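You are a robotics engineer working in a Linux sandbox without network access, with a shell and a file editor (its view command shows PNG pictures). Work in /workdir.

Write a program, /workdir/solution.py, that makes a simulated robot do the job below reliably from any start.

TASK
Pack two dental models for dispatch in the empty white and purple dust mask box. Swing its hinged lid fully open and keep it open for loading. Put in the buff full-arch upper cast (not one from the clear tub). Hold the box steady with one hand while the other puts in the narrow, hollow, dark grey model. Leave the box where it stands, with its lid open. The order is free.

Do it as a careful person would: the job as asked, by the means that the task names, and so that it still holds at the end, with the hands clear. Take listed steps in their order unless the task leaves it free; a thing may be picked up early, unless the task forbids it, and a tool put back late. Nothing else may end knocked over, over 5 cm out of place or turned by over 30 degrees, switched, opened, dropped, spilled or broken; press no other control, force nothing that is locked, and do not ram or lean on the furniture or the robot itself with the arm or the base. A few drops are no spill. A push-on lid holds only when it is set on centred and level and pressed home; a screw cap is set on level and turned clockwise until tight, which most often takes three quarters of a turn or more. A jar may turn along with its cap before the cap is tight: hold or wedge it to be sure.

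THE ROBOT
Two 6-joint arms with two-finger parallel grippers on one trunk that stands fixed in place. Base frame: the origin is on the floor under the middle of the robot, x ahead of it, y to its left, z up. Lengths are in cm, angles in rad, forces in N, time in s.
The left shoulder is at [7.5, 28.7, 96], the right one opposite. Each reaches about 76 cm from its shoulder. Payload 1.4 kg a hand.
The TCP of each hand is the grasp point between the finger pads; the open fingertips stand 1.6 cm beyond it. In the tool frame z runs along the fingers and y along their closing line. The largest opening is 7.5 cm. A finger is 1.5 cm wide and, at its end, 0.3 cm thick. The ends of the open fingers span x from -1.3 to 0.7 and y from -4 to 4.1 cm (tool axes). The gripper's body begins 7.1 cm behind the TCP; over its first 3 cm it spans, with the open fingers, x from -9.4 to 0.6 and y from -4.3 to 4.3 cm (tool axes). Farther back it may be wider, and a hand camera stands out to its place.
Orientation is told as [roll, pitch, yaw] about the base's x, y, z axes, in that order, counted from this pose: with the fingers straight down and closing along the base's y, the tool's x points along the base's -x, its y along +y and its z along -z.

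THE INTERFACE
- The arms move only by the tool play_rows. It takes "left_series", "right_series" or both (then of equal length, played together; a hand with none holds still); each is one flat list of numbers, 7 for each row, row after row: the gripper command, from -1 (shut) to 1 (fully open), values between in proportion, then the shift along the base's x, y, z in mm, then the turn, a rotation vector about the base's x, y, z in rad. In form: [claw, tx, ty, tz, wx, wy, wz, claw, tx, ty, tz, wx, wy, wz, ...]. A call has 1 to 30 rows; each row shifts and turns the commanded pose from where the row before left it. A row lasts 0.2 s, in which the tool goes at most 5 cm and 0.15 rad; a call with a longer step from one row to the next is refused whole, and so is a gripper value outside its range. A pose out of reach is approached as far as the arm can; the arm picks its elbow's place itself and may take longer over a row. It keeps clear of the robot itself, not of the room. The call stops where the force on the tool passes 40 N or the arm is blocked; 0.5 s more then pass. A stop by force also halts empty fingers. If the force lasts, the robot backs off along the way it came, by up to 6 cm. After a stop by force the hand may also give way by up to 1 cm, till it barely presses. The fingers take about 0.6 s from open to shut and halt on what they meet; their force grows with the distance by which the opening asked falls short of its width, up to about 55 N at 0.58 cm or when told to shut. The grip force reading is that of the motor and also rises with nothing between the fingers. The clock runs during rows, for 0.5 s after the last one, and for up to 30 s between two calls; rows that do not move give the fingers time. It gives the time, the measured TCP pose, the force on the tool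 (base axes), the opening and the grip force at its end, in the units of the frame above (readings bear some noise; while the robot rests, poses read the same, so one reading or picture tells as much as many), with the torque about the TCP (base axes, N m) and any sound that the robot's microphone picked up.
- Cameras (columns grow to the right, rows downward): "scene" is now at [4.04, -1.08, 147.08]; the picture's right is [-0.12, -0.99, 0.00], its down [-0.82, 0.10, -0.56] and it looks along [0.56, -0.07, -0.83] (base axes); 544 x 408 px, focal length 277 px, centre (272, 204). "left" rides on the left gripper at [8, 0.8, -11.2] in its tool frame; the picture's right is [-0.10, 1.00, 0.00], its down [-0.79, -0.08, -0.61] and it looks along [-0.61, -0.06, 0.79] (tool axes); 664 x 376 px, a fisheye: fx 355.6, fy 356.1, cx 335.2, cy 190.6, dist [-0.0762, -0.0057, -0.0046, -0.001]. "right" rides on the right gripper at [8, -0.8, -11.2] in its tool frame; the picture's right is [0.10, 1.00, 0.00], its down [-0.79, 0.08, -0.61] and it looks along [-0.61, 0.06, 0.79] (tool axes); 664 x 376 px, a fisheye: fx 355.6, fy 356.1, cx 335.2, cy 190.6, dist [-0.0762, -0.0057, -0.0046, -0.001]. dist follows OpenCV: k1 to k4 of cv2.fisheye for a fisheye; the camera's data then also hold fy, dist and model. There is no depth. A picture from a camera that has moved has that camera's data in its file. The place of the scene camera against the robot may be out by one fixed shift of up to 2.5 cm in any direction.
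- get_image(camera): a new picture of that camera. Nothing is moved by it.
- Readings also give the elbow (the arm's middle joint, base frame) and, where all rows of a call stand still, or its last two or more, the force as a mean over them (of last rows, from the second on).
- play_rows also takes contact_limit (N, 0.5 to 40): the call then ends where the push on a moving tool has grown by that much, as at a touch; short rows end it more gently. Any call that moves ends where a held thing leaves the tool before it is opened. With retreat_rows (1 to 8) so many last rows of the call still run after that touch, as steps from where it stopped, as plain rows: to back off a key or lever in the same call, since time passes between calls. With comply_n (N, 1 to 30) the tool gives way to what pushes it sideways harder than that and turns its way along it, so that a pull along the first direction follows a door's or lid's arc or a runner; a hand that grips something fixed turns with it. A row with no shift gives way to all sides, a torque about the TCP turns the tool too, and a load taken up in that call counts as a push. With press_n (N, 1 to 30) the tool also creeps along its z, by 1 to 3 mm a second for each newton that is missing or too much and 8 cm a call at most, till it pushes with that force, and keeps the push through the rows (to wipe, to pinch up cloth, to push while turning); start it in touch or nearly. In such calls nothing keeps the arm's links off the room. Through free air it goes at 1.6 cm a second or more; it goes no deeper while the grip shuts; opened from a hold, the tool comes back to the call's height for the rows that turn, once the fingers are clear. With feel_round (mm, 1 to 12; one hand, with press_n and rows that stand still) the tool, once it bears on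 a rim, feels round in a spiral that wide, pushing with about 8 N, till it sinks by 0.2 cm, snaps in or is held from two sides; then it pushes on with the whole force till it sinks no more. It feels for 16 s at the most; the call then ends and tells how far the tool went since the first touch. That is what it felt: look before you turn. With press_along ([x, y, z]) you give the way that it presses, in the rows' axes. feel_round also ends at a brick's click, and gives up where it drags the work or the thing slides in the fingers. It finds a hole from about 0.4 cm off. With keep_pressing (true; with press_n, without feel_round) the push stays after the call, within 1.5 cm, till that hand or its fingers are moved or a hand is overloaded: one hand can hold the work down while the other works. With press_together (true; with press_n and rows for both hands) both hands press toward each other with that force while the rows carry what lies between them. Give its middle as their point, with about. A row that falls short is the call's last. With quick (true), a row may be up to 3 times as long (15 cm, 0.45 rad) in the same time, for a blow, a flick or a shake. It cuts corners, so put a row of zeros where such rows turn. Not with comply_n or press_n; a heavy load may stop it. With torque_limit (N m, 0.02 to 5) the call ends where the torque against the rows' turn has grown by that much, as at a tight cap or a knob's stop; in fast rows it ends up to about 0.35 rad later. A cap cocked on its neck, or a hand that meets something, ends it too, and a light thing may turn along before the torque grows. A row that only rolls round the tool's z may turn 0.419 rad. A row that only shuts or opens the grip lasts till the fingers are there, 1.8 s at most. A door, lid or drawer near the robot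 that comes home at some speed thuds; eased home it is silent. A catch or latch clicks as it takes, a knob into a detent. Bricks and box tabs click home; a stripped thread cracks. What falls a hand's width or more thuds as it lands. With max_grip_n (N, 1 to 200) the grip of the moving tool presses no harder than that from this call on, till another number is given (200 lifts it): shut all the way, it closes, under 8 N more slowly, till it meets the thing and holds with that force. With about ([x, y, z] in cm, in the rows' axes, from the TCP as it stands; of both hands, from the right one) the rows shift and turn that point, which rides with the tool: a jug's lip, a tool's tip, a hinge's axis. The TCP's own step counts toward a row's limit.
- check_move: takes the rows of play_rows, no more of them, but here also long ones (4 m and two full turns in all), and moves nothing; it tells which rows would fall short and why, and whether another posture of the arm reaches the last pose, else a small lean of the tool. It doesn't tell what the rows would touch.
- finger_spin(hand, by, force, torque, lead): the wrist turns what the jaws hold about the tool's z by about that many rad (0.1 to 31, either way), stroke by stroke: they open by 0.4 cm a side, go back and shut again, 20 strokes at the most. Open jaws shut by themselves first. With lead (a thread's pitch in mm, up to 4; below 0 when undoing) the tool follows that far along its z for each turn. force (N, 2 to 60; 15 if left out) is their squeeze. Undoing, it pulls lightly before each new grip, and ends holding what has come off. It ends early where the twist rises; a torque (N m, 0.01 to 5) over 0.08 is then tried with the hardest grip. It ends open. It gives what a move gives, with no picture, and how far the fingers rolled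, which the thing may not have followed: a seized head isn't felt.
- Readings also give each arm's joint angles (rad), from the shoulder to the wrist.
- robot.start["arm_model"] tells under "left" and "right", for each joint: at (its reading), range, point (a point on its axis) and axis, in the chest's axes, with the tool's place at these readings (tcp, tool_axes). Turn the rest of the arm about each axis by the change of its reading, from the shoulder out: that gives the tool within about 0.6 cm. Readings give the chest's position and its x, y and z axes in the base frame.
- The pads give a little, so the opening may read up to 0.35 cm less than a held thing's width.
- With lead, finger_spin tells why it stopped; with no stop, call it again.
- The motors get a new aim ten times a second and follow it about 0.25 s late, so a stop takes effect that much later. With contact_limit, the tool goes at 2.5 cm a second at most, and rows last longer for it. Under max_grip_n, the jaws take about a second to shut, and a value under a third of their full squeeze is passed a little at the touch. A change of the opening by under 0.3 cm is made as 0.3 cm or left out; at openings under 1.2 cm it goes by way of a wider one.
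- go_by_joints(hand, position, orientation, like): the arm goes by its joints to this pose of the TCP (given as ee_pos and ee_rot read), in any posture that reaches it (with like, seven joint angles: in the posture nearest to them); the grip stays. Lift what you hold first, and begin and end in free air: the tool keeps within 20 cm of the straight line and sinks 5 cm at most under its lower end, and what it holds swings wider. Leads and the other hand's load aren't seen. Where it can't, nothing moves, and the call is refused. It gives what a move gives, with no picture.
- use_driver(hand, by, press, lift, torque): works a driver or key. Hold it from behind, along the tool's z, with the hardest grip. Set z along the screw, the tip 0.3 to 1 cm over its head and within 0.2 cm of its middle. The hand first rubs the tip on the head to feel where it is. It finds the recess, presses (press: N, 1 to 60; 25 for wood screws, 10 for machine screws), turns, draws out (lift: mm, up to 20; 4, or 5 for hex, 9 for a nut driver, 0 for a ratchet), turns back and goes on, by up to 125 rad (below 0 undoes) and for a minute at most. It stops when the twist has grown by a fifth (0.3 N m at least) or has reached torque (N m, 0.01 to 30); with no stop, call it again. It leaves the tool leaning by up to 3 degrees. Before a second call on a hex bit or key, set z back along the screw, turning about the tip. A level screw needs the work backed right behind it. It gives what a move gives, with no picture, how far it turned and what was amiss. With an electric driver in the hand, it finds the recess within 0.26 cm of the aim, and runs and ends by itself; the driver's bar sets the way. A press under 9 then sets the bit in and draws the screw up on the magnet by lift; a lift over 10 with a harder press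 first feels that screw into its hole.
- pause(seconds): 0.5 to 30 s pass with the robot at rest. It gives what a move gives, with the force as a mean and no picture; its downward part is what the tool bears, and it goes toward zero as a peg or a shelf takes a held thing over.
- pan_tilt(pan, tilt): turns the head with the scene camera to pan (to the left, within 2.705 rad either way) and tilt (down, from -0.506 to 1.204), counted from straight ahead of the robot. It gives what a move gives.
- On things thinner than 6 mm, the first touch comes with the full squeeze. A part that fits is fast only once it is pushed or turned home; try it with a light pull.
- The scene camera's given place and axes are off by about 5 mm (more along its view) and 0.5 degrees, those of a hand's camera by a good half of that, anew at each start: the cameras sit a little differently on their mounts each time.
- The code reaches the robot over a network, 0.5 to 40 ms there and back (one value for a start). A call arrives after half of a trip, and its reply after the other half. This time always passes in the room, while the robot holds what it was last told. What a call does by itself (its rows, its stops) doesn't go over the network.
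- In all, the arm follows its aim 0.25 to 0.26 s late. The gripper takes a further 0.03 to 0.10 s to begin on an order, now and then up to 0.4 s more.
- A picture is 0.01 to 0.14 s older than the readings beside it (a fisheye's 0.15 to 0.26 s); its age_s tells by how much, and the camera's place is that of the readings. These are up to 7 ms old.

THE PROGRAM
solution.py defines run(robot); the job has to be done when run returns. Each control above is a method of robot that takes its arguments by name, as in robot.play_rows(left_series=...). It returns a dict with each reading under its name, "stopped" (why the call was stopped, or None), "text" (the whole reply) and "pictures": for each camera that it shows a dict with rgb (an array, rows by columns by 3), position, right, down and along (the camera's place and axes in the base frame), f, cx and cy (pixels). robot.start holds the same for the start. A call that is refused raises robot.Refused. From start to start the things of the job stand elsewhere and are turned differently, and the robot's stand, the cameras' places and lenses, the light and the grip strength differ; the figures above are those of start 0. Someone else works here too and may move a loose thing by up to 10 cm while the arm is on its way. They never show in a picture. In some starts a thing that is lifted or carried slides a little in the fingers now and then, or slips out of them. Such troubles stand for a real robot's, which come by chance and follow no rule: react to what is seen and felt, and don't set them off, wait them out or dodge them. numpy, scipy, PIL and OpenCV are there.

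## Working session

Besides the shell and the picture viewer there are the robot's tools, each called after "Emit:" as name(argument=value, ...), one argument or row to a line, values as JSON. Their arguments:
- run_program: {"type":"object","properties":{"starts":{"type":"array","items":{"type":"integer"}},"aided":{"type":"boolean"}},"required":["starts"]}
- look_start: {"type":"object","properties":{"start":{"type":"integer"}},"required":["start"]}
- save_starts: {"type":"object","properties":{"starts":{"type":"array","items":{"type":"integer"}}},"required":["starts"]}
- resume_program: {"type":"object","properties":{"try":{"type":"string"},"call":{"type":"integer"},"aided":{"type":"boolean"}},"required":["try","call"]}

Start 0 reads:
time: 0.0
left_ee_pos: [24.81, 11.02, 103.13]
left_ee_rot: [0.009, 0.01, -0.003]
left_ft_force: [-0.9, 0.2, 0.3]
left_torque: [-0.01, -0.04, 0.01]
left_finger_gap: 7.5
left_grasp_force: 0.1
left_joint angles: [0.686, 0.136, 0.0, 1.478, 1.541, 1.571, 0.681]
left_elbow: [10.28, 26.5, 122.2]
right_ee_pos: [29.91, -14.53, 100.98]
right_ee_rot: [0.005, 0.002, 0.004]
right_ft_force: [0.0, -0.3, 1.0]
right_torque: [0.0, -0.04, -0.02]
right_finger_gap: 7.5
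right_grasp_force: 0.1
right_joint angles: [0.497, 0.199, 0.0, 1.487, 1.454, 1.564, 0.494]
right_elbow: [12.31, -26.59, 121.9]
chest position: [-0.02, -0.01, 96.0]
chest axes: [[1.0, -0.0002, 0.0], [0.0002, 1.0, 0.0], [0.0, 0.0, 1.0]]
head pan, tilt: [-0.124, 0.976]
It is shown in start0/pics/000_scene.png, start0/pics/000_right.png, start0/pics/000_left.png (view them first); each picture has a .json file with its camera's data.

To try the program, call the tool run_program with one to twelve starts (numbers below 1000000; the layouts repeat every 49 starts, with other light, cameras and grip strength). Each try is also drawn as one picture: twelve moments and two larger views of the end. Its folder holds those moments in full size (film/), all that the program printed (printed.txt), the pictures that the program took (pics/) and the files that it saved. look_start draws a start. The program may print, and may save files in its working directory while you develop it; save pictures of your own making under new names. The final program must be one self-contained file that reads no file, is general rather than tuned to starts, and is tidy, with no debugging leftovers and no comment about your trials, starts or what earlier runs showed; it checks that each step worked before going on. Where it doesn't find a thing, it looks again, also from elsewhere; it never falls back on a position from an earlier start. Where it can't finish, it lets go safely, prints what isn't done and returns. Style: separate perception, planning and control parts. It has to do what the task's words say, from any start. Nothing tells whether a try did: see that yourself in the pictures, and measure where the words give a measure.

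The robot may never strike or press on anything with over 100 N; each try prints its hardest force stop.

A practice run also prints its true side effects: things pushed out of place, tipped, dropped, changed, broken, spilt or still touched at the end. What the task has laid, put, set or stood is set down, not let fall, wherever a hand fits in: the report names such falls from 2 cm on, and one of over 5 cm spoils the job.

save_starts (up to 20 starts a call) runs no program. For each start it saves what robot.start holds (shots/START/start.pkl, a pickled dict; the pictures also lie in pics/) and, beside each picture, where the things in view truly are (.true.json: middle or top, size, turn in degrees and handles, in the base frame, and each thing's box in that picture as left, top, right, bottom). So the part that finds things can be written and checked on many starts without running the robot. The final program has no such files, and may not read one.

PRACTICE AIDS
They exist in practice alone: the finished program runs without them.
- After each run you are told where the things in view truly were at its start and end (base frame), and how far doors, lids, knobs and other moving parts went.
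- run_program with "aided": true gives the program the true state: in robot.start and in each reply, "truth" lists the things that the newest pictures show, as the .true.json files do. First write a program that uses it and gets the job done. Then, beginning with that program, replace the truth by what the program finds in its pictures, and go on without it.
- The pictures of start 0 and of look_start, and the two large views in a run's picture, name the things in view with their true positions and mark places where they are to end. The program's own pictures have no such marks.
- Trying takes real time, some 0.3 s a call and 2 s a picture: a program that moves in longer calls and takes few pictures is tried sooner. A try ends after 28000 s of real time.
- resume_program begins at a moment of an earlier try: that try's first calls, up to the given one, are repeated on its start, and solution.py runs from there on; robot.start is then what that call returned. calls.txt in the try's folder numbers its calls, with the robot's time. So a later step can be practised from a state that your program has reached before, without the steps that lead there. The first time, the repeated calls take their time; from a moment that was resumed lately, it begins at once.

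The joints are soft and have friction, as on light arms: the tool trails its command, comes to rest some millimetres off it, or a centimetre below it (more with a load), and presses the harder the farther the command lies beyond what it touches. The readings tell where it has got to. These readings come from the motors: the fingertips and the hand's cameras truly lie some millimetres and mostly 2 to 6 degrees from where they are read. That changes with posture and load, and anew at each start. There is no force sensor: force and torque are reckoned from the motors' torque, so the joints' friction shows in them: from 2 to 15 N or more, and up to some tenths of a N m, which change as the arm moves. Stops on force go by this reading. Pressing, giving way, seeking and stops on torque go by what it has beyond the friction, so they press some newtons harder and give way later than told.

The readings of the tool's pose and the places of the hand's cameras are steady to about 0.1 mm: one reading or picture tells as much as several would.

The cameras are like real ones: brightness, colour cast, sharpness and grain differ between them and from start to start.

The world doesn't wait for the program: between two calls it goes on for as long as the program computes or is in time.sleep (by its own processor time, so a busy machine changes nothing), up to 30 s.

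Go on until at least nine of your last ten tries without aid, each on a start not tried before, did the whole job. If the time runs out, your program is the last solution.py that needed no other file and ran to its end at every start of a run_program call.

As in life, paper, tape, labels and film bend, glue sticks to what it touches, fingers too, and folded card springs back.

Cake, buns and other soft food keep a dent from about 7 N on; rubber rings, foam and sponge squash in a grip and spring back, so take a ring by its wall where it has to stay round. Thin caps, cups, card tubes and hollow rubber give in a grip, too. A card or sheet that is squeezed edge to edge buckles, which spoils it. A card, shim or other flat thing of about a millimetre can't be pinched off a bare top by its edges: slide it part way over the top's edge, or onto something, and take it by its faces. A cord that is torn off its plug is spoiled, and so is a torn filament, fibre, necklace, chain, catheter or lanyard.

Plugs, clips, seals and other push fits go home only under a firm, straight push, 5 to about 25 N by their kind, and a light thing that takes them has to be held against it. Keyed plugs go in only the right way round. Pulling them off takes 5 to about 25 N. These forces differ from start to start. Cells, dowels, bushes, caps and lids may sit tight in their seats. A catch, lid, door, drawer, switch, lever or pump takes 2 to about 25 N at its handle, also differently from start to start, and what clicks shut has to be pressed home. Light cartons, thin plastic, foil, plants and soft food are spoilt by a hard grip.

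```bash
cd /workdir; ls -laR . | head -60; cat start0/pics/*.json; nproc; free -g; python3 -V; pip list 2>/dev/null
```

```text
.:
total 16
drwxr-xr-x  4 agent agent 4096 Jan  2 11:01 .
drwxr-xr-x 22 root  root  4096 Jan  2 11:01 ..
drwxr-xr-x  2 agent agent 4096 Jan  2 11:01 pics
drwxr-xr-x  3 agent agent 4096 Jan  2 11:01 start0

./pics:
total 8
drwxr-xr-x 2 agent agent 4096 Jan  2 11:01 .
drwxr-xr-x 4 agent agent 4096 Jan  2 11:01 ..

./start0:
total 12
drwxr-xr-x 3 agent agent 4096 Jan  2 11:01 .
drwxr-xr-x 4 agent agent 4096 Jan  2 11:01 ..
drwxr-xr-x 2 agent agent 4096 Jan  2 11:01 pics

./start0/pics:
total 960
drwxr-xr-x 2 agent agent   4096 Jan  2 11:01 .
drwxr-xr-x 3 agent agent   4096 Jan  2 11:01 ..
-rw-r--r-- 1 agent agent    274 Jan  1  1970 000_left.json
-rw-r--r-- 1 agent agent 347921 Jan  1  1970 000_left.png
-rw-r--r-- 1 agent agent    274 Jan  1  1970 000_right.json
-rw-r--r-- 1 agent agent 303944 Jan  1  1970 000_right.png
-rw-r--r-- 1 agent agent    194 Jan  1  1970 000_scene.json
-rw-r--r-- 1 agent agent 303469 Jan  1  1970 000_scene.png
{"position": [16.84, 11.85, 114.49], "right": [0.1017, 0.9948, 0.0068], "down": [0.7929, -0.0852, 0.6033], "along": [0.6007, -0.0559, -0.7975], "f": 355.6, "cx": 335.2, "cy": 190.6, "fy": 356.1, "dist": [-0.0762, -0.0057, -0.0046, -0.001], "model": "fisheye", "age_s": 0.19}{"position": [21.92, -15.39, 112.18], "right": [-0.1007, 0.9949, 0.0061], "down": [0.7875, 0.0759, 0.6116], "along": [0.608, 0.0663, -0.7911], "f": 355.6, "cx": 335.2, "cy": 190.6, "fy": 356.1, "dist": [-0.0762, -0.0057, -0.0046, -0.001], "model": "fisheye", "age_s": 0.223}{"position": [4.04, -1.08, 147.08], "right": [-0.1231, -0.9924, 0.0], "down": [-0.8219, 0.102, -0.5604], "along": [0.5561, -0.069, -0.8282], "f": 276.8, "cx": 272.0, "cy": 204.0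, "age_s": 0.032}2
               total        used        free      shared  buff/cache   available
Mem:               3           0           3           0           0           3
Swap:              0           0           0
Python 3.13.15
```

View /workdir/start0/pics/000_scene.png

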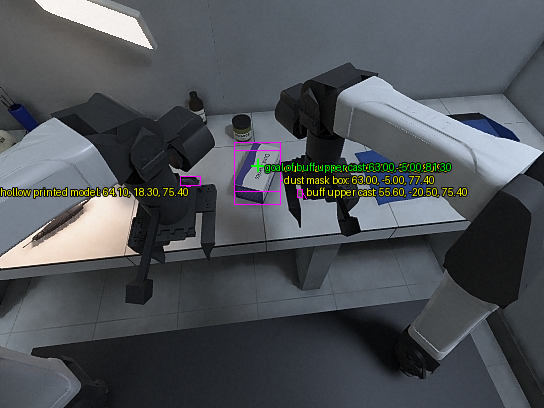

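View /workdir/start0/pics/000_right.png

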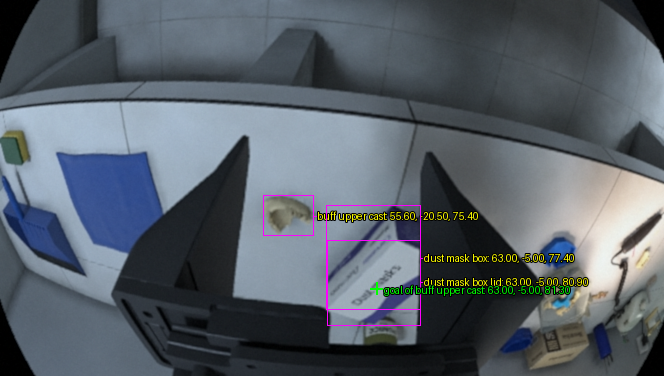

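View /workdir/start0/pics/000_left.png

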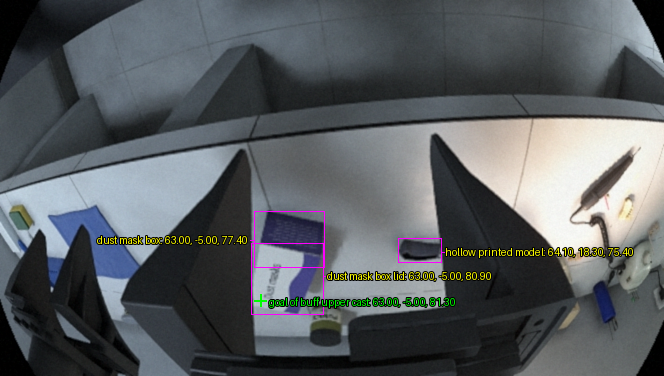

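Emit:
save_starts(
  starts=[0,1,2,3,4,5,6,7,8,9,10,11,12,13,14,15,16,17,18,19],
)

```text
shots/0: start.pkl, pics/000_scene.true.json, pics/000_right.true.json, pics/000_left.true.json
shots/1: start.pkl, pics/000_scene.true.json, pics/000_right.true.json, pics/000_left.true.json
shots/2: start.pkl, pics/000_scene.true.json, pics/000_right.true.json, pics/000_left.true.json
shots/3: start.pkl, pics/000_scene.true.json, pics/000_right.true.json, pics/000_left.true.json
shots/4: start.pkl, pics/000_scene.true.json, pics/000_right.true.json, pics/000_left.true.json
shots/5: start.pkl, pics/000_scene.true.json, pics/000_right.true.json, pics/000_left.true.json
shots/6: start.pkl, pics/000_scene.true.json, pics/000_right.true.json, pics/000_left.true.json
shots/7: start.pkl, pics/000_scene.true.json, pics/000_right.true.json, pics/000_left.true.json
shots/8: start.pkl, pics/000_scene.true.json, pics/000_right.true.json, pics/000_left.true.json
shots/9: start.pkl, pics/000_scene.true.json, pics/000_right.true.json, pics/000_left.true.json
shots/10: start.pkl, pics/000_scene.true.json, pics/000_right.true.json, pics/000_left.true.json
shots/11: start.pkl, pics/000_scene.true.json, pics/000_right.true.json, pics/000_left.true.json
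shots/12: start.pkl, pics/000_scene.true.json, pics/000_right.true.json, pics/000_left.true.json
shots/13: start.pkl, pics/000_scene.true.json, pics/000_right.true.json, pics/000_left.true.json
shots/14: start.pkl, pics/000_scene.true.json, pics/000_right.true.json, pics/000_left.true.json
shots/15: start.pkl, pics/000_scene.true.json, pics/000_right.true.json, pics/000_left.true.json
shots/16: start.pkl, pics/000_scene.true.json, pics/000_right.true.json, pics/000_left.true.json
shots/17: start.pkl, pics/000_scene.true.json, pics/000_right.true.json, pics/000_left.true.json
shots/18: start.pkl, pics/000_scene.true.json, pics/000_right.true.json, pics/000_left.true.json
shots/19: start.pkl, pics/000_scene.true.json, pics/000_right.true.json, pics/000_left.true.json
```

Emit:
look_start(
  start=1,
)

```text
time: 0.0
left_ee_pos: [25.72, 9.37, 101.0]
left_ee_rot: [0.002, -0.007, -0.004]
left_ft_force: [-0.4, -0.4, -0.4]
left_torque: [-0.01, -0.01, 0.02]
left_finger_gap: 7.5
left_grasp_force: 0.1
left_joint angles: [0.71, 0.176, 0.0, 1.513, 1.449, 1.576, 0.707]
left_elbow: [11.0, 25.7, 122.01]
right_ee_pos: [26.4, -45.75, 100.76]
right_ee_rot: [-0.013, 0.002, -0.004]
right_ft_force: [-0.2, 0.3, -0.2]
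right_torque: [-0.04, 0.01, -0.01]
right_finger_gap: 7.5
right_grasp_force: 0.0
right_joint angles: [-0.56, 0.082, 0.0, 1.63, 1.424, 1.581, -0.557]
right_elbow: [9.49, -32.21, 122.31]
chest position: [0.0, -0.01, 96.01]
chest axes: [[1.0, 0.0, 0.0], [0.0, 1.0, 0.0], [0.0, 0.0, 1.0]]
head pan, tilt: [0.314, 0.906]
pictures: runs/002_start1/pics/000_scene.png, runs/002_start1/pics/000_right.png, runs/002_start1/pics/000_left.png
```

```bash
cd /workdir; cat shots/0/pics/*.true.json; echo; python3 -c "
import pickle
d=pickle.load(open('shots/0/start.pkl','rb'))
for k,v in d.items():
    if k=='pictures':
        for c,p in v.items(): print(c,{a:(b if a!='rgb' else b.shape) for a,b in p.items()})
    else: print(k,':',v)
"; python3 -c "
import numpy, scipy, cv2, PIL; print(numpy.__version__, scipy.__version__, cv2.__version__, PIL.__version__)
import matplotlib"; python3 -c "import torch"; python3 -c "import sklearn"; which gcc g++
```

```text
{"time_s": 0.0, "things": [{"name": "dust mask box lid", "centre": [63.0, -5.0, 80.9], "handles": [[64.8, -0.8, 80.9]], "moves": "turns", "axis": [0.92, -0.4, 0.0], "pivot": [61.1, -9.2, 80.8], "now": -0.0, "shut_open": [0.0, 110.0], "box": [251, 243, 323, 314]}, {"name": "buff upper cast", "centre": [55.6, -20.5, 75.4], "size": [6.3, 6.0, 2.8], "yaw": 138.0, "tilt": 0, "foot_top_z": [74.0, 76.8]}, {"name": "dust mask box", "centre": [63.0, -5.0, 77.4], "size": [18.5, 9.2, 6.8], "yaw": 156.0, "tilt": 0, "foot_top_z": [74.0, 80.8], "box": [254, 211, 324, 267]}, {"name": "hollow printed model", "centre": [64.1, 18.3, 75.4], "size": [3.8, 7.8, 2.9], "yaw": 158.0, "tilt": 0, "foot_top_z": [74.0, 76.9], "box": [398, 238, 441, 262]}]}{"time_s": 0.0, "things": [{"name": "dust mask box lid", "centre": [63.0, -5.0, 80.9], "handles": [[64.8, -0.8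, 80.9]], "moves": "turns", "axis": [0.92, -0.4, 0.0], "pivot": [61.1, -9.2, 80.8], "now": -0.0, "shut_open": [0.0, 110.0], "box": [327, 240, 420, 325]}, {"name": "buff upper cast", "centre": [55.6, -20.5, 75.4], "size": [6.3, 6.0, 2.8], "yaw": 138.0, "tilt": 0, "foot_top_z": [74.0, 76.8], "box": [263, 195, 313, 235]}, {"name": "dust mask box", "centre": [63.0, -5.0, 77.4], "size": [18.5, 9.2, 6.8], "yaw": 156.0, "tilt": 0, "foot_top_z": [74.0, 80.8], "box": [326, 205, 420, 309]}, {"name": "hollow printed model", "centre": [64.1, 18.3, 75.4], "size": [3.8, 7.8, 2.9], "yaw": 158.0, "tilt": 0, "foot_top_z": [74.0, 76.9]}]}{"time_s": 0.0, "things": [{"name": "dust mask box lid", "centre": [63.0, -5.0, 80.9], "handles": [[64.8, -0.8, 80.9]], "moves": "turns", "axis": [0.92, -0.4, 0.0], "pivot": [61.1, -9.2, 80.8], "now": -0.0, "shut_open": [0.0, 110.0], "box": [234, 142, 280, 191]}, {"name": "buff upper cast", "centre": [55.6, -20.5, 75.4], "size": [6.3, 6.0, 2.8], "yaw": 138.0, "tilt": 0, "foot_top_z": [74.0, 76.8], "box": [297, 189, 302, 197]}, {"name": "dust mask box", "centre": [63.0, -5.0, 77.4], "size": [18.5, 9.2, 6.8], "yaw": 156.0, "tilt": 0, "foot_top_z": [74.0, 80.8], "box": [234, 150, 280, 204]}, {"name": "hollow printed model", "centre": [64.1, 18.3, 75.4], "size": [3.8, 7.8, 2.9], "yaw": 158.0, "tilt": 0, "foot_top_z": [74.0, 76.9], "box": [180, 176, 200, 185]}]}
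stopped : None
text : time: 0.0
left_ee_pos: [24.81, 11.02, 103.13]
left_ee_rot: [0.009, 0.01, -0.003]
left_ft_force: [-0.9, 0.2, 0.3]
left_torque: [-0.01, -0.04, 0.01]
left_finger_gap: 7.5
left_grasp_force: 0.1
left_joint angles: [0.686, 0.136, 0.0, 1.478, 1.541, 1.571, 0.681]
left_elbow: [10.28, 26.5, 122.2]
right_ee_pos: [29.91, -14.53, 100.98]
right_ee_rot: [0.005, 0.002, 0.004]
right_ft_force: [0.0, -0.3, 1.0]
right_torque: [0.0, -0.04, -0.02]
right_finger_gap: 7.5
right_grasp_force: 0.1
right_joint angles: [0.497, 0.199, 0.0, 1.487, 1.454, 1.564, 0.494]
right_elbow: [12.31, -26.59, 121.9]
chest position: [-0.02, -0.01, 96.0]
chest axes: [[1.0, -0.0002, 0.0], [0.0002, 1.0, 0.0], [0.0, 0.0, 1.0]]
head pan, tilt: [-0.124, 0.976]
time : 0.0
left_ee_pos : [24.81, 11.02, 103.13]
left_ee_rot : [0.009, 0.01, -0.003]
left_ft_force : [-0.9, 0.2, 0.3]
left_torque : [-0.01, -0.04, 0.01]
left_finger_gap : 7.5
left_grasp_force : 0.1
left_joint angles : [0.686, 0.136, 0.0, 1.478, 1.541, 1.571, 0.681]
left_elbow : [10.28, 26.5, 122.2]
right_ee_pos : [29.91, -14.53, 100.98]
right_ee_rot : [0.005, 0.002, 0.004]
right_ft_force : [0.0, -0.3, 1.0]
right_torque : [0.0, -0.04, -0.02]
right_finger_gap : 7.5
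right_grasp_force : 0.1
right_joint angles : [0.497, 0.199, 0.0, 1.487, 1.454, 1.564, 0.494]
right_elbow : [12.31, -26.59, 121.9]
chest position : [-0.02, -0.01, 96.0]
chest axes : [[1.0, -0.0002, 0.0], [0.0002, 1.0, 0.0], [0.0, 0.0, 1.0]]
head pan, tilt : [-0.124, 0.976]
scene {'position': array([  4.04,  -1.08, 147.08]), 'right': array([-0.1231, -0.9924,  0.    ]), 'down': array([-0.8219,  0.102 , -0.5604]), 'along': array([ 0.5561, -0.069 , -0.8282]), 'f': 276.8, 'cx': 272.0, 'cy': 204.0, 'age_s': 0.032, 'rgb': (408, 544, 3)}
right {'position': array([ 21.92, -15.39, 112.18]), 'right': array([-0.1007,  0.9949,  0.0061]), 'down': array([0.7875, 0.0759, 0.6116]), 'along': array([ 0.608 ,  0.0663, -0.7911]), 'f': 355.6, 'cx': 335.2, 'cy': 190.6, 'fy': 356.1, 'dist': array([-0.0762, -0.0057, -0.0046, -0.001 ]), 'model': 'fisheye', 'age_s': 0.223, 'rgb': (376, 664, 3)}
left {'position': array([ 16.84,  11.85, 114.49]), 'right': array([0.1017, 0.9948, 0.0068]), 'down': array([ 0.7929, -0.0852,  0.6033]), 'along': array([ 0.6007, -0.0559, -0.7975]), 'f': 355.6, 'cx': 335.2, 'cy': 190.6, 'fy': 356.1, 'dist': array([-0.0762, -0.0057, -0.0046, -0.001 ]), 'model': 'fisheye', 'age_s': 0.19, 'rgb': (376, 664, 3)}
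arm_model : {'left': {'at': [0.68522, 0.13579, 0.0, 1.47777, 1.54165, 1.57027, 0.6812], 'range': [[-2.58309, 3.01942], [-1.53589, 2.05949], [0.0, 0.0], [0.03491, 3.05433], [-1.53589, 1.53589], [0.03491, 3.10669], [-2.05949, 2.05949]], 'point': [[6.0, 30.0, -4.09], [7.55, 28.73, 0.0], [7.55, 28.73, 0.0], [10.31, 26.47, 26.16], [29.46, 10.82, 31.1], [32.45, 8.39, 23.65], [29.35, 10.92, 20.18]], 'axis': [[0.0, 0.0, -1.0], [0.6328, 0.7743, 0.0], [0.0, 0.0, 0.0], [0.6328, 0.7743, 0.0], [0.6328, 0.7743, 0.0], [0.7742, -0.6327, -0.0137], [0.011, -0.0082, 0.9999]], 'slides': [False, False, False, False, False, False, False], 'tcp': [24.81, 11.04, 7.13], 'tool_axes': [[-0.9999, 0.0039, 0.011], [0.004, 1.0, 0.0082], [-0.011, 0.0082, -0.9999]]}, 'right': {'at': [0.49759, 0.19932, 0.0, 1.48772, 1.45334, 1.56451, 0.49428], 'range': [[-2.58309, 3.01942], [-1.53589, 2.05949], [0.0, 0.0], [0.03491, 3.05433], [-1.53589, 1.53589], [0.03491, 3.10669], [-2.05949, 2.05949]], 'point': [[6.0, -30.0, -4.09], [7.76, -29.04, 0.0], [7.76, -29.04, 0.0], [12.35, -26.55, 25.88], [34.34, -14.6, 29.0], [37.82, -12.71, 21.6], [34.35, -14.58, 18.07]], 'axis': [[0.0, 0.0, 1.0], [-0.4773, 0.8787, 0.0], [0.0, 0.0, 0.0], [-0.4773, 0.8787, 0.0], [-0.4773, 0.8787, 0.0], [-0.8787, -0.4773, -0.0012], [-0.002, 0.0061, -1.0]], 'slides': [False, False, False, False, False, False, False], 'tcp': [29.92, -14.51, 4.98], 'tool_axes': [[-1.0, -0.0033, 0.002], [-0.0033, 1.0, 0.0061], [-0.002, 0.0061, -1.0]]}}
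2.3.5 1.16.1 4.12.0 12.3.0Traceback (most recent call last):
  File "<string>", line 3, in <module>
    import matplotlib
ModuleNotFoundError: No module named 'matplotlib'
Traceback (most recent call last):
  File "<string>", line 1, in <module>
    import torch
ModuleNotFoundError: No module named 'torch'
Traceback (most recent call last):
  File "<string>", line 1, in <module>
    import sklearn
ModuleNotFoundError: No module named 'sklearn'
which: no gcc in (/usr/local/sbin:/usr/local/bin:/usr/sbin:/usr/bin:/sbin:/bin)
which: no g++ in (/usr/local/sbin:/usr/local/bin:/usr/sbin:/usr/bin:/sbin:/bin)
```

View /workdir/runs/002_start1/pics/000_scene.png

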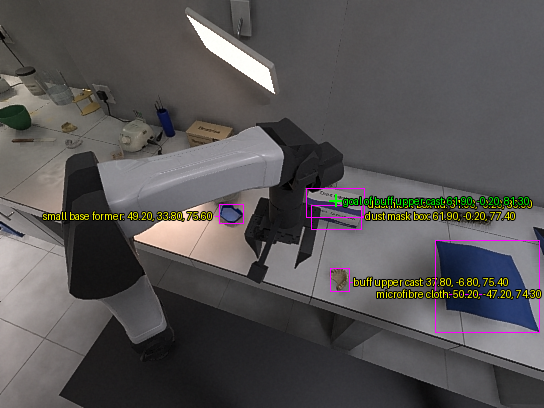

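Emit:
save_starts(
  starts=[20,21,22,23,24,25,26,27,28,29,30,31,32,33,34,35,36,37,38,39],
)

```text
shots/20: start.pkl, pics/000_scene.true.json, pics/000_right.true.json, pics/000_left.true.json
shots/21: start.pkl, pics/000_scene.true.json, pics/000_right.true.json, pics/000_left.true.json
shots/22: start.pkl, pics/000_scene.true.json, pics/000_right.true.json, pics/000_left.true.json
shots/23: start.pkl, pics/000_scene.true.json, pics/000_right.true.json, pics/000_left.true.json
shots/24: start.pkl, pics/000_scene.true.json, pics/000_right.true.json, pics/000_left.true.json
shots/25: start.pkl, pics/000_scene.true.json, pics/000_right.true.json, pics/000_left.true.json
shots/26: start.pkl, pics/000_scene.true.json, pics/000_right.true.json, pics/000_left.true.json
shots/27: start.pkl, pics/000_scene.true.json, pics/000_right.true.json, pics/000_left.true.json
shots/28: start.pkl, pics/000_scene.true.json, pics/000_right.true.json, pics/000_left.true.json
shots/29: start.pkl, pics/000_scene.true.json, pics/000_right.true.json, pics/000_left.true.json
shots/30: start.pkl, pics/000_scene.true.json, pics/000_right.true.json, pics/000_left.true.json
shots/31: start.pkl, pics/000_scene.true.json, pics/000_right.true.json, pics/000_left.true.json
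shots/32: start.pkl, pics/000_scene.true.json, pics/000_right.true.json, pics/000_left.true.json
shots/33: start.pkl, pics/000_scene.true.json, pics/000_right.true.json, pics/000_left.true.json
shots/34: start.pkl, pics/000_scene.true.json, pics/000_right.true.json, pics/000_left.true.json
shots/35: start.pkl, pics/000_scene.true.json, pics/000_right.true.json, pics/000_left.true.json
shots/36: start.pkl, pics/000_scene.true.json, pics/000_right.true.json, pics/000_left.true.json
shots/37: start.pkl, pics/000_scene.true.json, pics/000_right.true.json, pics/000_left.true.json
shots/38: start.pkl, pics/000_scene.true.json, pics/000_right.true.json, pics/000_left.true.json
shots/39: start.pkl, pics/000_scene.true.json, pics/000_right.true.json, pics/000_left.true.json
```

```bash
cd /workdir; cat > tab.py <<'E'
import json,glob,pickle,numpy as np
for s in range(40):
    T={}
    for f in glob.glob(f'shots/{s}/pics/*.true.json'):
        for t in json.load(open(f))['things']: T[t['name']]=t
    d=pickle.load(open(f'shots/{s}/start.pkl','rb'))
    b=T.get('dust mask box');l=T.get('dust mask box lid');c=T.get('buff upper cast');m=T.get('hollow printed model')
    def f(t): return 'None' if t is None else f"{t['centre']} y{t['yaw']:.0f} {t['size']}"
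    h=np.array(l['handles'][0])-np.array(l['pivot']) if l else [0,0]
    print(s,'box',f(b),'hdir %.0f'%np.degrees(np.arctan2(h[1],h[0])),'| cast',f(c),'| mod',f(m), 'pan',d['head pan, tilt'], d['chest position'][2])
names={}
for s in range(40):
    for f in glob.glob(f'shots/{s}/pics/*.true.json'):
        for t in json.load(open(f))['things']: names.setdefault(t['name'],{})[s]=t
for n,v in names.items(): print(n,len(v),list(v.values())[0].get('size'))
E
python3 tab.py
```

```text
0 box [63.0, -5.0, 77.4] y156 [18.5, 9.2, 6.8] hdir 66 | cast [55.6, -20.5, 75.4] y138 [6.3, 6.0, 2.8] | mod [64.1, 18.3, 75.4] y158 [3.8, 7.8, 2.9] pan [-0.124, 0.976] 96.0
1 box [61.9, -0.2, 77.4] y-90 [18.5, 9.2, 6.8] hdir 180 | cast [37.8, -6.8, 75.4] y-133 [6.3, 6.0, 2.8] | mod [56.9, 14.9, 75.4] y-53 [3.8, 7.8, 2.9] pan [0.314, 0.906] 96.01
2 box [69.5, 4.8, 77.4] y-49 [18.5, 9.2, 6.8] hdir -139 | cast [49.8, -21.4, 75.4] y-114 [6.3, 6.0, 2.8] | mod [54.4, 6.0, 75.4] y-166 [3.8, 7.8, 2.9] pan [0.024, 0.953] 95.99
3 box [60.4, -3.8, 77.4] y175 [18.5, 9.2, 6.8] hdir 85 | cast [47.4, -22.2, 75.4] y160 [6.3, 6.0, 2.8] | mod [46.3, 7.2, 75.4] y-23 [3.8, 7.8, 2.9] pan [0.138, 1.068] 95.99
4 box [63.3, 2.4, 77.4] y-131 [18.5, 9.2, 6.8] hdir 139 | cast [41.3, -9.7, 75.4] y178 [6.3, 6.0, 2.8] | mod [40.3, 19.6, 75.4] y-86 [3.8, 7.8, 2.9] pan [0.195, 1.014] 95.98
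5 box [59.4, -3.4, 77.4] y35 [18.5, 9.2, 6.8] hdir -56 | cast [40.2, -14.5, 75.4] y-138 [6.3, 6.0, 2.8] | mod [42.5, 24.2, 75.4] y168 [3.8, 7.8, 2.9] pan [0.0, 1.1] 96.01
6 box [61.0, -2.7, 77.4] y87 [18.5, 9.2, 6.8] hdir -3 | cast [51.6, -27.2, 75.4] y-168 [6.3, 6.0, 2.8] | mod [37.7, 13.6, 75.4] y41 [3.8, 7.8, 2.9] pan [0.133, 0.824] 95.99
7 box [55.9, -1.0, 77.4] y-110 [18.5, 9.2, 6.8] hdir 160 | cast [47.0, -28.9, 75.4] y163 [6.3, 6.0, 2.8] | mod [66.6, 15.6, 75.4] y144 [3.8, 7.8, 2.9] pan [0.005, 0.853] 96.0
8 box [50.7, 1.8, 77.4] y53 [18.5, 9.2, 6.8] hdir -37 | cast [51.9, -26.5, 75.4] y-104 [6.3, 6.0, 2.8] | mod [35.1, 18.4, 75.4] y166 [3.8, 7.8, 2.9] pan [-0.29, 1.164] 96.0
9 box [51.9, 1.9, 77.4] y-45 [18.5, 9.2, 6.8] hdir -134 | cast [41.7, -13.8, 75.4] y-1 [6.3, 6.0, 2.8] | mod [39.6, 23.8, 75.4] y4 [3.8, 7.8, 2.9] pan [-0.047, 0.899] 96.01
10 box [68.9, 1.1, 77.4] y93 [18.5, 9.2, 6.8] hdir 3 | cast [49.3, -6.6, 75.4] y-1 [6.3, 6.0, 2.8] | mod [48.8, 11.3, 75.4] y138 [3.8, 7.8, 2.9] pan [-0.176, 0.946] 96.01
11 box [67.0, 8.6, 77.4] y81 [18.5, 9.2, 6.8] hdir -9 | cast [46.1, -14.1, 75.4] y113 [6.3, 6.0, 2.8] | mod [48.7, 22.6, 75.4] y172 [3.8, 7.8, 2.9] pan [-0.216, 0.827] 95.99
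12 box [62.9, -4.1, 77.4] y33 [18.5, 9.2, 6.8] hdir -57 | cast [44.8, -15.9, 75.4] y-65 [6.3, 6.0, 2.8] | mod [42.4, 9.5, 75.4] y-120 [3.8, 7.8, 2.9] pan [0.126, 0.949] 96.0
13 box [58.5, -2.1, 77.4] y-146 [18.5, 9.2, 6.8] hdir 123 | cast [41.7, -28.2, 75.4] y-17 [6.3, 6.0, 2.8] | mod [39.9, 15.5, 75.4] y44 [3.8, 7.8, 2.9] pan [-0.033, 0.93] 96.0
14 box [65.9, 0.5, 77.4] y-51 [18.5, 9.2, 6.8] hdir -141 | cast [52.3, -28.6, 75.4] y-40 [6.3, 6.0, 2.8] | mod [56.1, 16.6, 75.4] y138 [3.8, 7.8, 2.9] pan [-0.073, 1.018] 95.99
15 box [57.8, 8.6, 77.4] y116 [18.5, 9.2, 6.8] hdir 26 | cast [42.4, -7.8, 75.4] y-130 [6.3, 6.0, 2.8] | mod [42.5, 13.9, 75.4] y88 [3.8, 7.8, 2.9] pan [0.398, 1.091] 96.0
16 box [59.0, 3.6, 77.4] y-59 [18.5, 9.2, 6.8] hdir -148 | cast [57.4, -11.9, 75.4] y-9 [6.3, 6.0, 2.8] | mod [43.0, 14.6, 75.4] y-43 [3.8, 7.8, 2.9] pan [0.122, 1.089] 95.99
17 box [61.5, 0.2, 77.4] y39 [18.5, 9.2, 6.8] hdir -51 | cast [45.1, -9.2, 75.4] y40 [6.3, 6.0, 2.8] | mod [41.4, 13.5, 75.4] y75 [3.8, 7.8, 2.9] pan [0.101, 1.134] 95.99
18 box [58.1, 12.4, 77.4] y-65 [18.5, 9.2, 6.8] hdir -156 | cast [45.0, -25.7, 75.4] y-14 [6.3, 6.0, 2.8] | mod [34.8, 14.0, 75.4] y-11 [3.8, 7.8, 2.9] pan [0.059, 1.056] 96.01
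19 box [64.0, -4.4, 77.4] y121 [18.5, 9.2, 6.8] hdir 32 | cast [47.3, -26.5, 75.4] y-153 [6.3, 6.0, 2.8] | mod [52.2, 11.8, 75.4] y-169 [3.8, 7.8, 2.9] pan [-0.302, 0.831] 96.01
20 box [49.8, -5.8, 77.4] y-50 [18.5, 9.2, 6.8] hdir -140 | cast [40.6, -28.6, 75.4] y-92 [6.3, 6.0, 2.8] | mod [45.2, 13.7, 75.4] y-77 [3.8, 7.8, 2.9] pan [-0.475, 1.127] 96.01
21 box [48.1, -3.7, 77.4] y-155 [18.5, 9.2, 6.8] hdir 114 | cast [47.5, -18.3, 75.4] y-94 [6.3, 6.0, 2.8] | mod [38.1, 14.3, 75.4] y-43 [3.8, 7.8, 2.9] pan [-0.131, 0.915] 96.0
22 box [64.1, 7.5, 77.4] y160 [18.5, 9.2, 6.8] hdir 70 | cast [50.0, -11.7, 75.4] y122 [6.3, 6.0, 2.8] | mod [48.5, 27.4, 75.4] y176 [3.8, 7.8, 2.9] pan [0.25, 1.035] 95.99
23 box [55.8, -4.3, 77.4] y-118 [18.5, 9.2, 6.8] hdir 152 | cast [38.2, -17.7, 75.4] y-79 [6.3, 6.0, 2.8] | mod [41.7, 11.1, 75.4] y-62 [3.8, 7.8, 2.9] pan [0.059, 1.159] 96.0
24 box [65.4, 2.3, 77.4] y66 [18.5, 9.2, 6.8] hdir -24 | cast [53.3, -30.1, 75.4] y29 [6.3, 6.0, 2.8] | mod [55.5, 18.1, 75.4] y-172 [3.8, 7.8, 2.9] pan [0.108, 1.004] 96.01
25 box [51.7, 6.4, 77.4] y-58 [18.5, 9.2, 6.8] hdir -148 | cast [37.1, -26.0, 75.4] y-142 [6.3, 6.0, 2.8] | mod [35.1, 15.1, 75.4] y127 [3.8, 7.8, 2.9] pan [-0.052, 0.977] 95.98
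26 box [57.8, -4.4, 77.4] y-176 [18.5, 9.2, 6.8] hdir 94 | cast [60.4, -26.5, 75.4] y-49 [6.3, 6.0, 2.8] | mod [49.8, 10.4, 75.4] y-130 [3.8, 7.8, 2.9] pan [-0.44, 1.031] 95.99
27 box [59.8, 3.7, 77.4] y-131 [18.5, 9.2, 6.8] hdir 139 | cast [34.1, -7.7, 75.4] y-129 [6.3, 6.0, 2.8] | mod [41.2, 5.5, 75.4] y76 [3.8, 7.8, 2.9] pan [-0.106, 1.061] 96.01
28 box [61.0, 4.0, 77.4] y-90 [18.5, 9.2, 6.8] hdir 180 | cast [39.0, -7.7, 75.4] y-5 [6.3, 6.0, 2.8] | mod [43.3, 26.1, 75.4] y135 [3.8, 7.8, 2.9] pan [0.372, 0.88] 96.0
29 box [50.1, 1.5, 77.4] y-81 [18.5, 9.2, 6.8] hdir -171 | cast [47.7, -31.7, 75.4] y9 [6.3, 6.0, 2.8] | mod [58.3, 19.6, 75.4] y-86 [3.8, 7.8, 2.9] pan [0.101, 1.011] 95.99
30 box [60.7, 4.8, 77.4] y-90 [18.5, 9.2, 6.8] hdir 180 | cast [41.5, -4.9, 75.4] y79 [6.3, 6.0, 2.8] | mod [43.9, 25.0, 75.4] y-116 [3.8, 7.8, 2.9] pan [-0.103, 0.92] 95.99
31 box [59.3, 6.5, 77.4] y-78 [18.5, 9.2, 6.8] hdir -167 | cast [47.7, -27.4, 75.4] y153 [6.3, 6.0, 2.8] | mod [39.4, 13.9, 75.4] y105 [3.8, 7.8, 2.9] pan [-0.063, 0.89] 96.02
32 box [49.6, -3.4, 77.4] y96 [18.5, 9.2, 6.8] hdir 6 | cast [52.1, -25.2, 75.4] y-64 [6.3, 6.0, 2.8] | mod [35.3, 10.2, 75.4] y94 [3.8, 7.8, 2.9] pan [0.009, 1.052] 96.01
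33 box [69.2, 6.5, 77.4] y-55 [18.5, 9.2, 6.8] hdir -145 | cast [56.1, -20.5, 75.4] y18 [6.3, 6.0, 2.8] | mod [46.4, 10.0, 75.4] y-85 [3.8, 7.8, 2.9] pan [-0.241, 0.998] 95.99
34 box [69.0, -3.4, 77.4] y-31 [18.5, 9.2, 6.8] hdir -122 | cast [45.2, -18.2, 75.4] y111 [6.3, 6.0, 2.8] | mod [51.5, 12.0, 75.4] y163 [3.8, 7.8, 2.9] pan [0.229, 0.771] 96.01
35 box [56.5, -2.8, 77.4] y-39 [18.5, 9.2, 6.8] hdir -129 | cast [63.9, -20.7, 75.4] y60 [6.3, 6.0, 2.8] | mod [48.3, 16.5, 75.4] y12 [3.8, 7.8, 2.9] pan [-0.298, 0.923] 96.01
36 box [61.9, -0.1, 77.4] y61 [18.5, 9.2, 6.8] hdir -29 | cast [50.1, -28.3, 75.4] y26 [6.3, 6.0, 2.8] | mod [38.1, 11.7, 75.4] y71 [3.8, 7.8, 2.9] pan [-0.525, 1.201] 96.01
37 box [51.8, 1.7, 77.4] y104 [18.5, 9.2, 6.8] hdir 14 | cast [47.1, -30.6, 75.4] y-177 [6.3, 6.0, 2.8] | mod [44.5, 24.0, 75.4] y95 [3.8, 7.8, 2.9] pan [-0.229, 1.19] 96.01
38 box [64.1, 7.2, 77.4] y0 [18.5, 9.2, 6.8] hdir -90 | cast [47.9, -11.4, 75.4] y133 [6.3, 6.0, 2.8] | mod [55.2, 17.8, 75.4] y-112 [3.8, 7.8, 2.9] pan [-0.007, 0.796] 95.99
39 box [56.7, -1.2, 77.4] y-103 [18.5, 9.2, 6.8] hdir 167 | cast [35.3, -12.7, 75.4] y-108 [6.3, 6.0, 2.8] | mod [36.6, 20.0, 75.4] y46 [3.8, 7.8, 2.9] pan [0.288, 0.899] 96.0
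dust mask box lid 40 None
buff upper cast 40 [6.3, 6.0, 2.8]
dust mask box 40 [18.5, 9.2, 6.8]
hollow printed model 40 [3.8, 7.8, 2.9]
microfibre cloth 1 None
sponge 1 None
small base former 35 [9.0, 6.8, 3.3]
handpiece 1 [2.9, 2.8, 18.2]
collet ring 1 None
white cast scrap 21 [5.8, 2.2, 2.0]
yellow cast scrap 9 [5.9, 2.3, 2.0]
yellow upper cast 8 [6.7, 5.7, 2.3]
blue impression tray 6 [6.5, 8.3, 1.0]
clear tub 3 [15.2, 11.6, 6.9]
buff cast scrap 1 [5.8, 2.2, 2.0]
```

```bash
cd /workdir; cat > mont.py <<'E'
import sys,cv2,numpy as np
def mont(files,out,cols,scale=1.0,labels=None):
    ims=[]
    for i,f in enumerate(files):
        im=cv2.imread(f) if isinstance(f,str) else f
        im=cv2.resize(im,None,fx=scale,fy=scale,interpolation=cv2.INTER_AREA if scale<1 else cv2.INTER_CUBIC)
        cv2.putText(im,(labels[i] if labels else (f[-28:] if isinstance(f,str) else str(i))),(3,14),0,0.45,(0,255,255),1)
        ims.append(im)
    h=max(i.shape[0] for i in ims);w=max(i.shape[1] for i in ims)
    rows=(len(ims)+cols-1)//cols
    M=np.zeros((rows*h,cols*w,3),np.uint8)
    for i,im in enumerate(ims): M[i//cols*h:i//cols*h+im.shape[0],i%cols*w:i%cols*w+im.shape[1]]=im
    cv2.imwrite(out,M)
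if __name__=='__main__':
    mont(sys.argv[4:],sys.argv[1],int(sys.argv[2]),float(sys.argv[3]))
E
mkdir -p v; python3 mont.py v/m.png 3 1 shots/{2,3,4,5,6,7,8,9,10}/pics/000_scene.png
```

```text
(no output)
```

View /workdir/v/m.png

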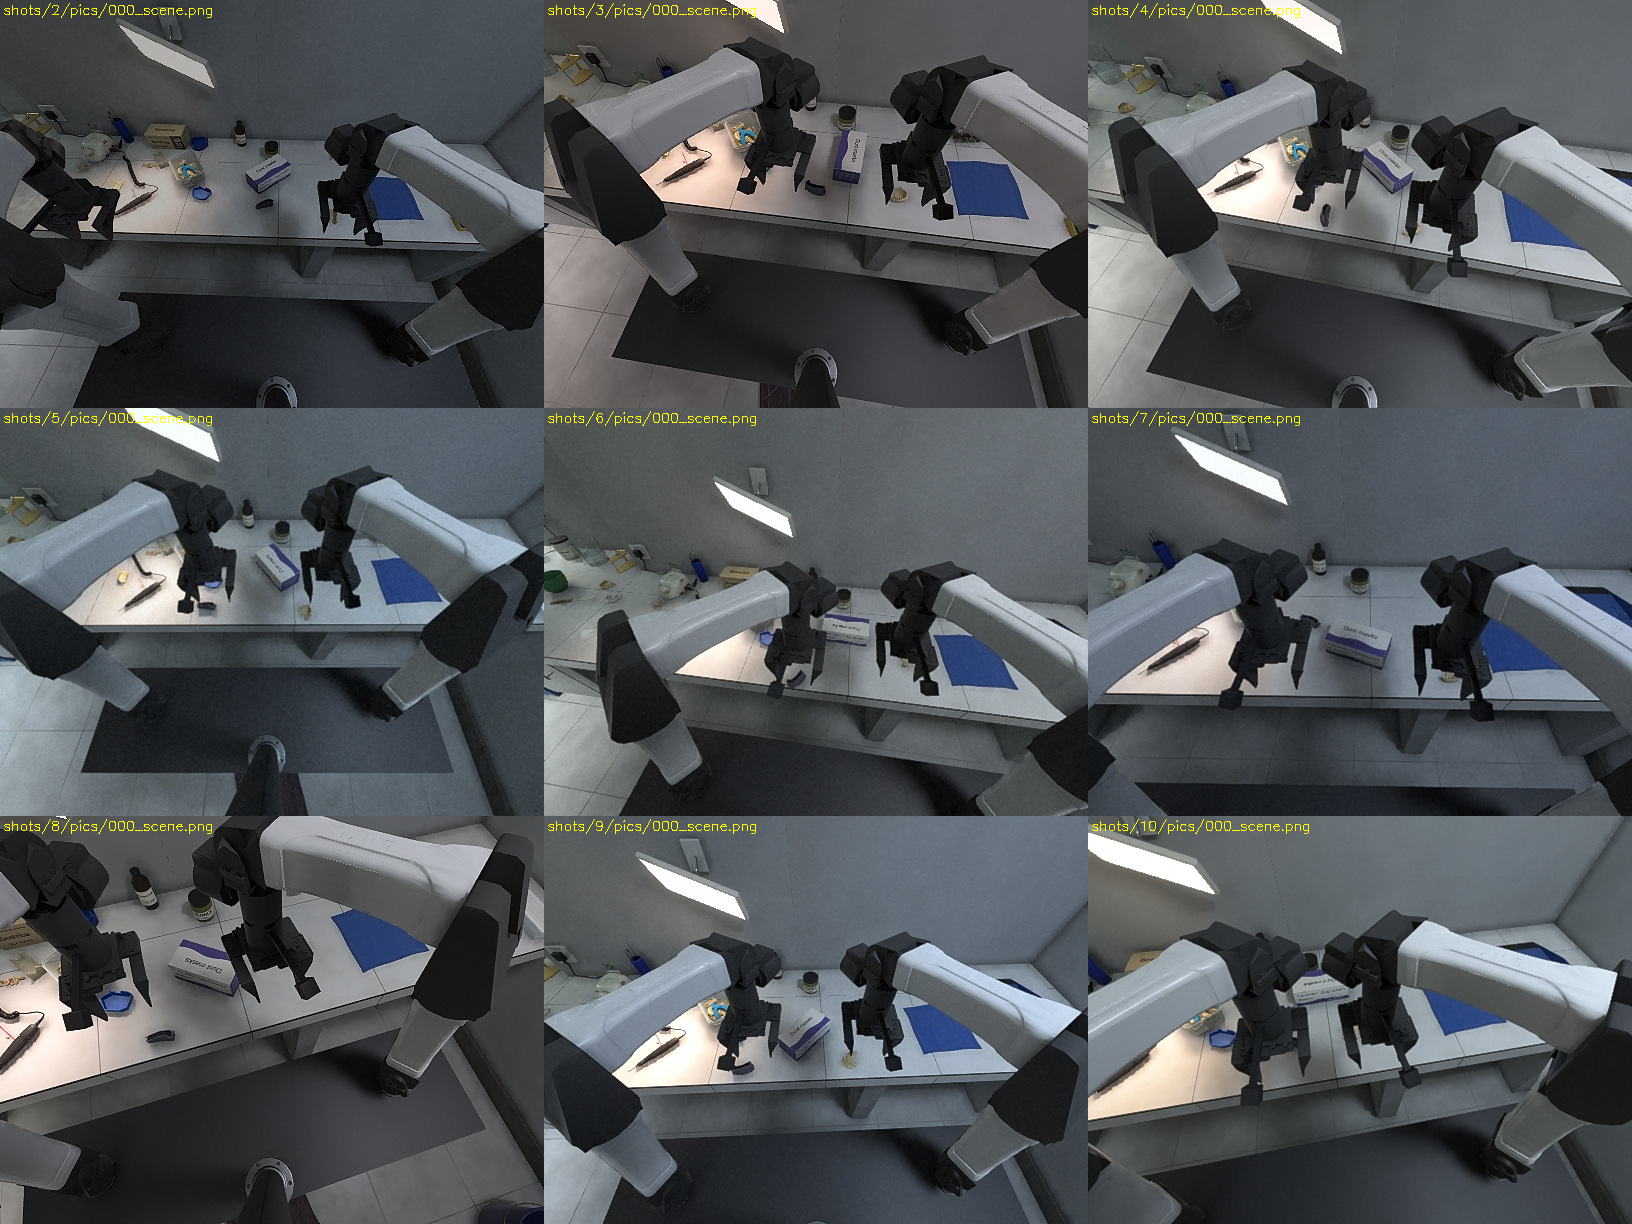

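```bash
cd /workdir; cat > kin0.py <<'E'
import pickle,numpy as np
np.set_printoptions(precision=3,suppress=True,linewidth=200)
for side in('left','right'):
  rows=[]
  for s in range(40):
    d=pickle.load(open(f'shots/{s}/start.pkl','rb'))
    m=d['arm_model'][side]
    P=np.array(m['point']);A=np.array(m['axis']);q=np.array(m['at']);R=np.array(m['tool_axes']).T;t=np.array(m['tcp'])
    r=P[1]-P[0]; az=np.arctan2(-A[1][0],A[1][1]); er=np.array([np.cos(az),np.sin(az),0])
    def ang(v): return np.arctan2(v[2],v@er)
    u=P[3]-P[1];f=P[4]-P[3]
    # wrist centre
    M=np.stack([A[5],-A[6]],1);k=np.linalg.lstsq(M,P[6]-P[5],rcond=None)[0];W=P[5]+k[0]*A[5]
    w=W-P[4]
    lat=np.cross([0,0,1],er)
    z=R[:,2]
    e5=w/np.linalg.norm(w)
    n=np.cross(lat,e5)
    sg=-1 if side=='left' else 1
    rows.append([az-sg*q[0],r@er,np.linalg.norm(u),ang(u)+q[1],np.linalg.norm(f),ang(f)+q[1]+q[3],np.linalg.norm(w),ang(w)+q[1]+q[3]+q[4],*(R.T@(W-t)),w@lat,np.arcsin(z@lat)+sg*0*q[5],q[5]-np.pi/2,np.arctan2(R[:,0]@lat,R[:,1]@lat),q[6]])
  rows=np.array(rows);print(side);print(rows.mean(0));print(rows.std(0));print(rows[:4,-4:])
E
python3 kin0.py; cat shots/1/pics/000_scene.true.json
```

```text
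left
[ -0.      2.     26.4     1.571  25.225   1.811   7.4     1.571  -4.4     0.001 -16.631   0.003  -0.003  -0.003  -0.517   0.517]
[0.    0.003 0.003 0.    0.004 0.    0.004 0.001 0.004 0.004 0.004 0.004 0.006 0.006 0.211 0.211]
[[-0.001 -0.001 -0.681  0.681]
 [ 0.006  0.006 -0.707  0.707]
 [ 0.012  0.012  0.591 -0.591]
 [-0.002 -0.002 -0.52   0.52 ]]
right
[ -0.      2.001  26.4     1.571  25.224   1.811   7.4     1.571  -4.4     0.    -16.63   -0.001   0.002  -0.002   0.562   0.562]
[0.    0.003 0.003 0.    0.004 0.    0.004 0.001 0.004 0.004 0.004 0.004 0.006 0.006 0.22  0.22 ]
[[ 0.006 -0.006  0.494  0.494]
 [-0.011  0.011 -0.556 -0.556]
 [ 0.007 -0.007  0.488  0.488]
 [ 0.004 -0.004  0.489  0.489]]
{"time_s": 0.0, "things": [{"name": "dust mask box lid", "centre": [61.9, -0.2, 80.9], "handles": [[57.3, -0.2, 80.9]], "moves": "turns", "axis": [0.0, 1.0, 0.0], "pivot": [66.5, -0.2, 80.8], "now": -0.0, "shut_open": [0.0, 110.0], "box": [306, 188, 364, 217]}, {"name": "buff upper cast", "centre": [37.8, -6.8, 75.4], "size": [6.3, 6.0, 2.8], "yaw": -133.0, "tilt": 0, "foot_top_z": [74.0, 76.8], "box": [330, 268, 349, 291]}, {"name": "dust mask box", "centre": [61.9, -0.2, 77.4], "size": [18.5, 9.2, 6.8], "yaw": -90.0, "tilt": 0, "foot_top_z": [74.0, 80.8], "box": [311, 205, 361, 229]}, {"name": "hollow printed model", "centre": [56.9, 14.9, 75.4], "size": [3.8, 7.8, 2.9], "yaw": -53.0, "tilt": 0, "foot_top_z": [74.0, 76.9]}, {"name": "microfibre cloth", "centre": [50.2, -47.2, 74.3], "corners": [[61.9, -57.5, 74.3], [60.4, -35.1, 74.4], [37.8, -36.4, 74.3], [39.3, -58.8, 74.4]], "top_z": 74.4, "own_corners": [[37.8, -36.4, 74.3], [39.3, -58.8, 74.4], [61.9, -57.5, 74.3], [60.4, -35.1, 74.4]], "lies_open": 1.0, "box": [435, 240, 539, 332]}, {"name": "sponge", "centre":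 [38.0, -75.0, 75.6], "corners": [[41.0, -79.5, 74.3], [41.0, -70.5, 74.3], [35.0, -70.5, 74.3], [35.0, -79.5, 76.9]], "top_z": 77.2}, {"name": "small base former", "centre": [49.2, 33.8, 75.6], "size": [9.0, 6.8, 3.3], "yaw": -90.0, "tilt": 0, "foot_top_z": [74.0, 77.3], "box": [219, 204, 243, 223]}]}
```

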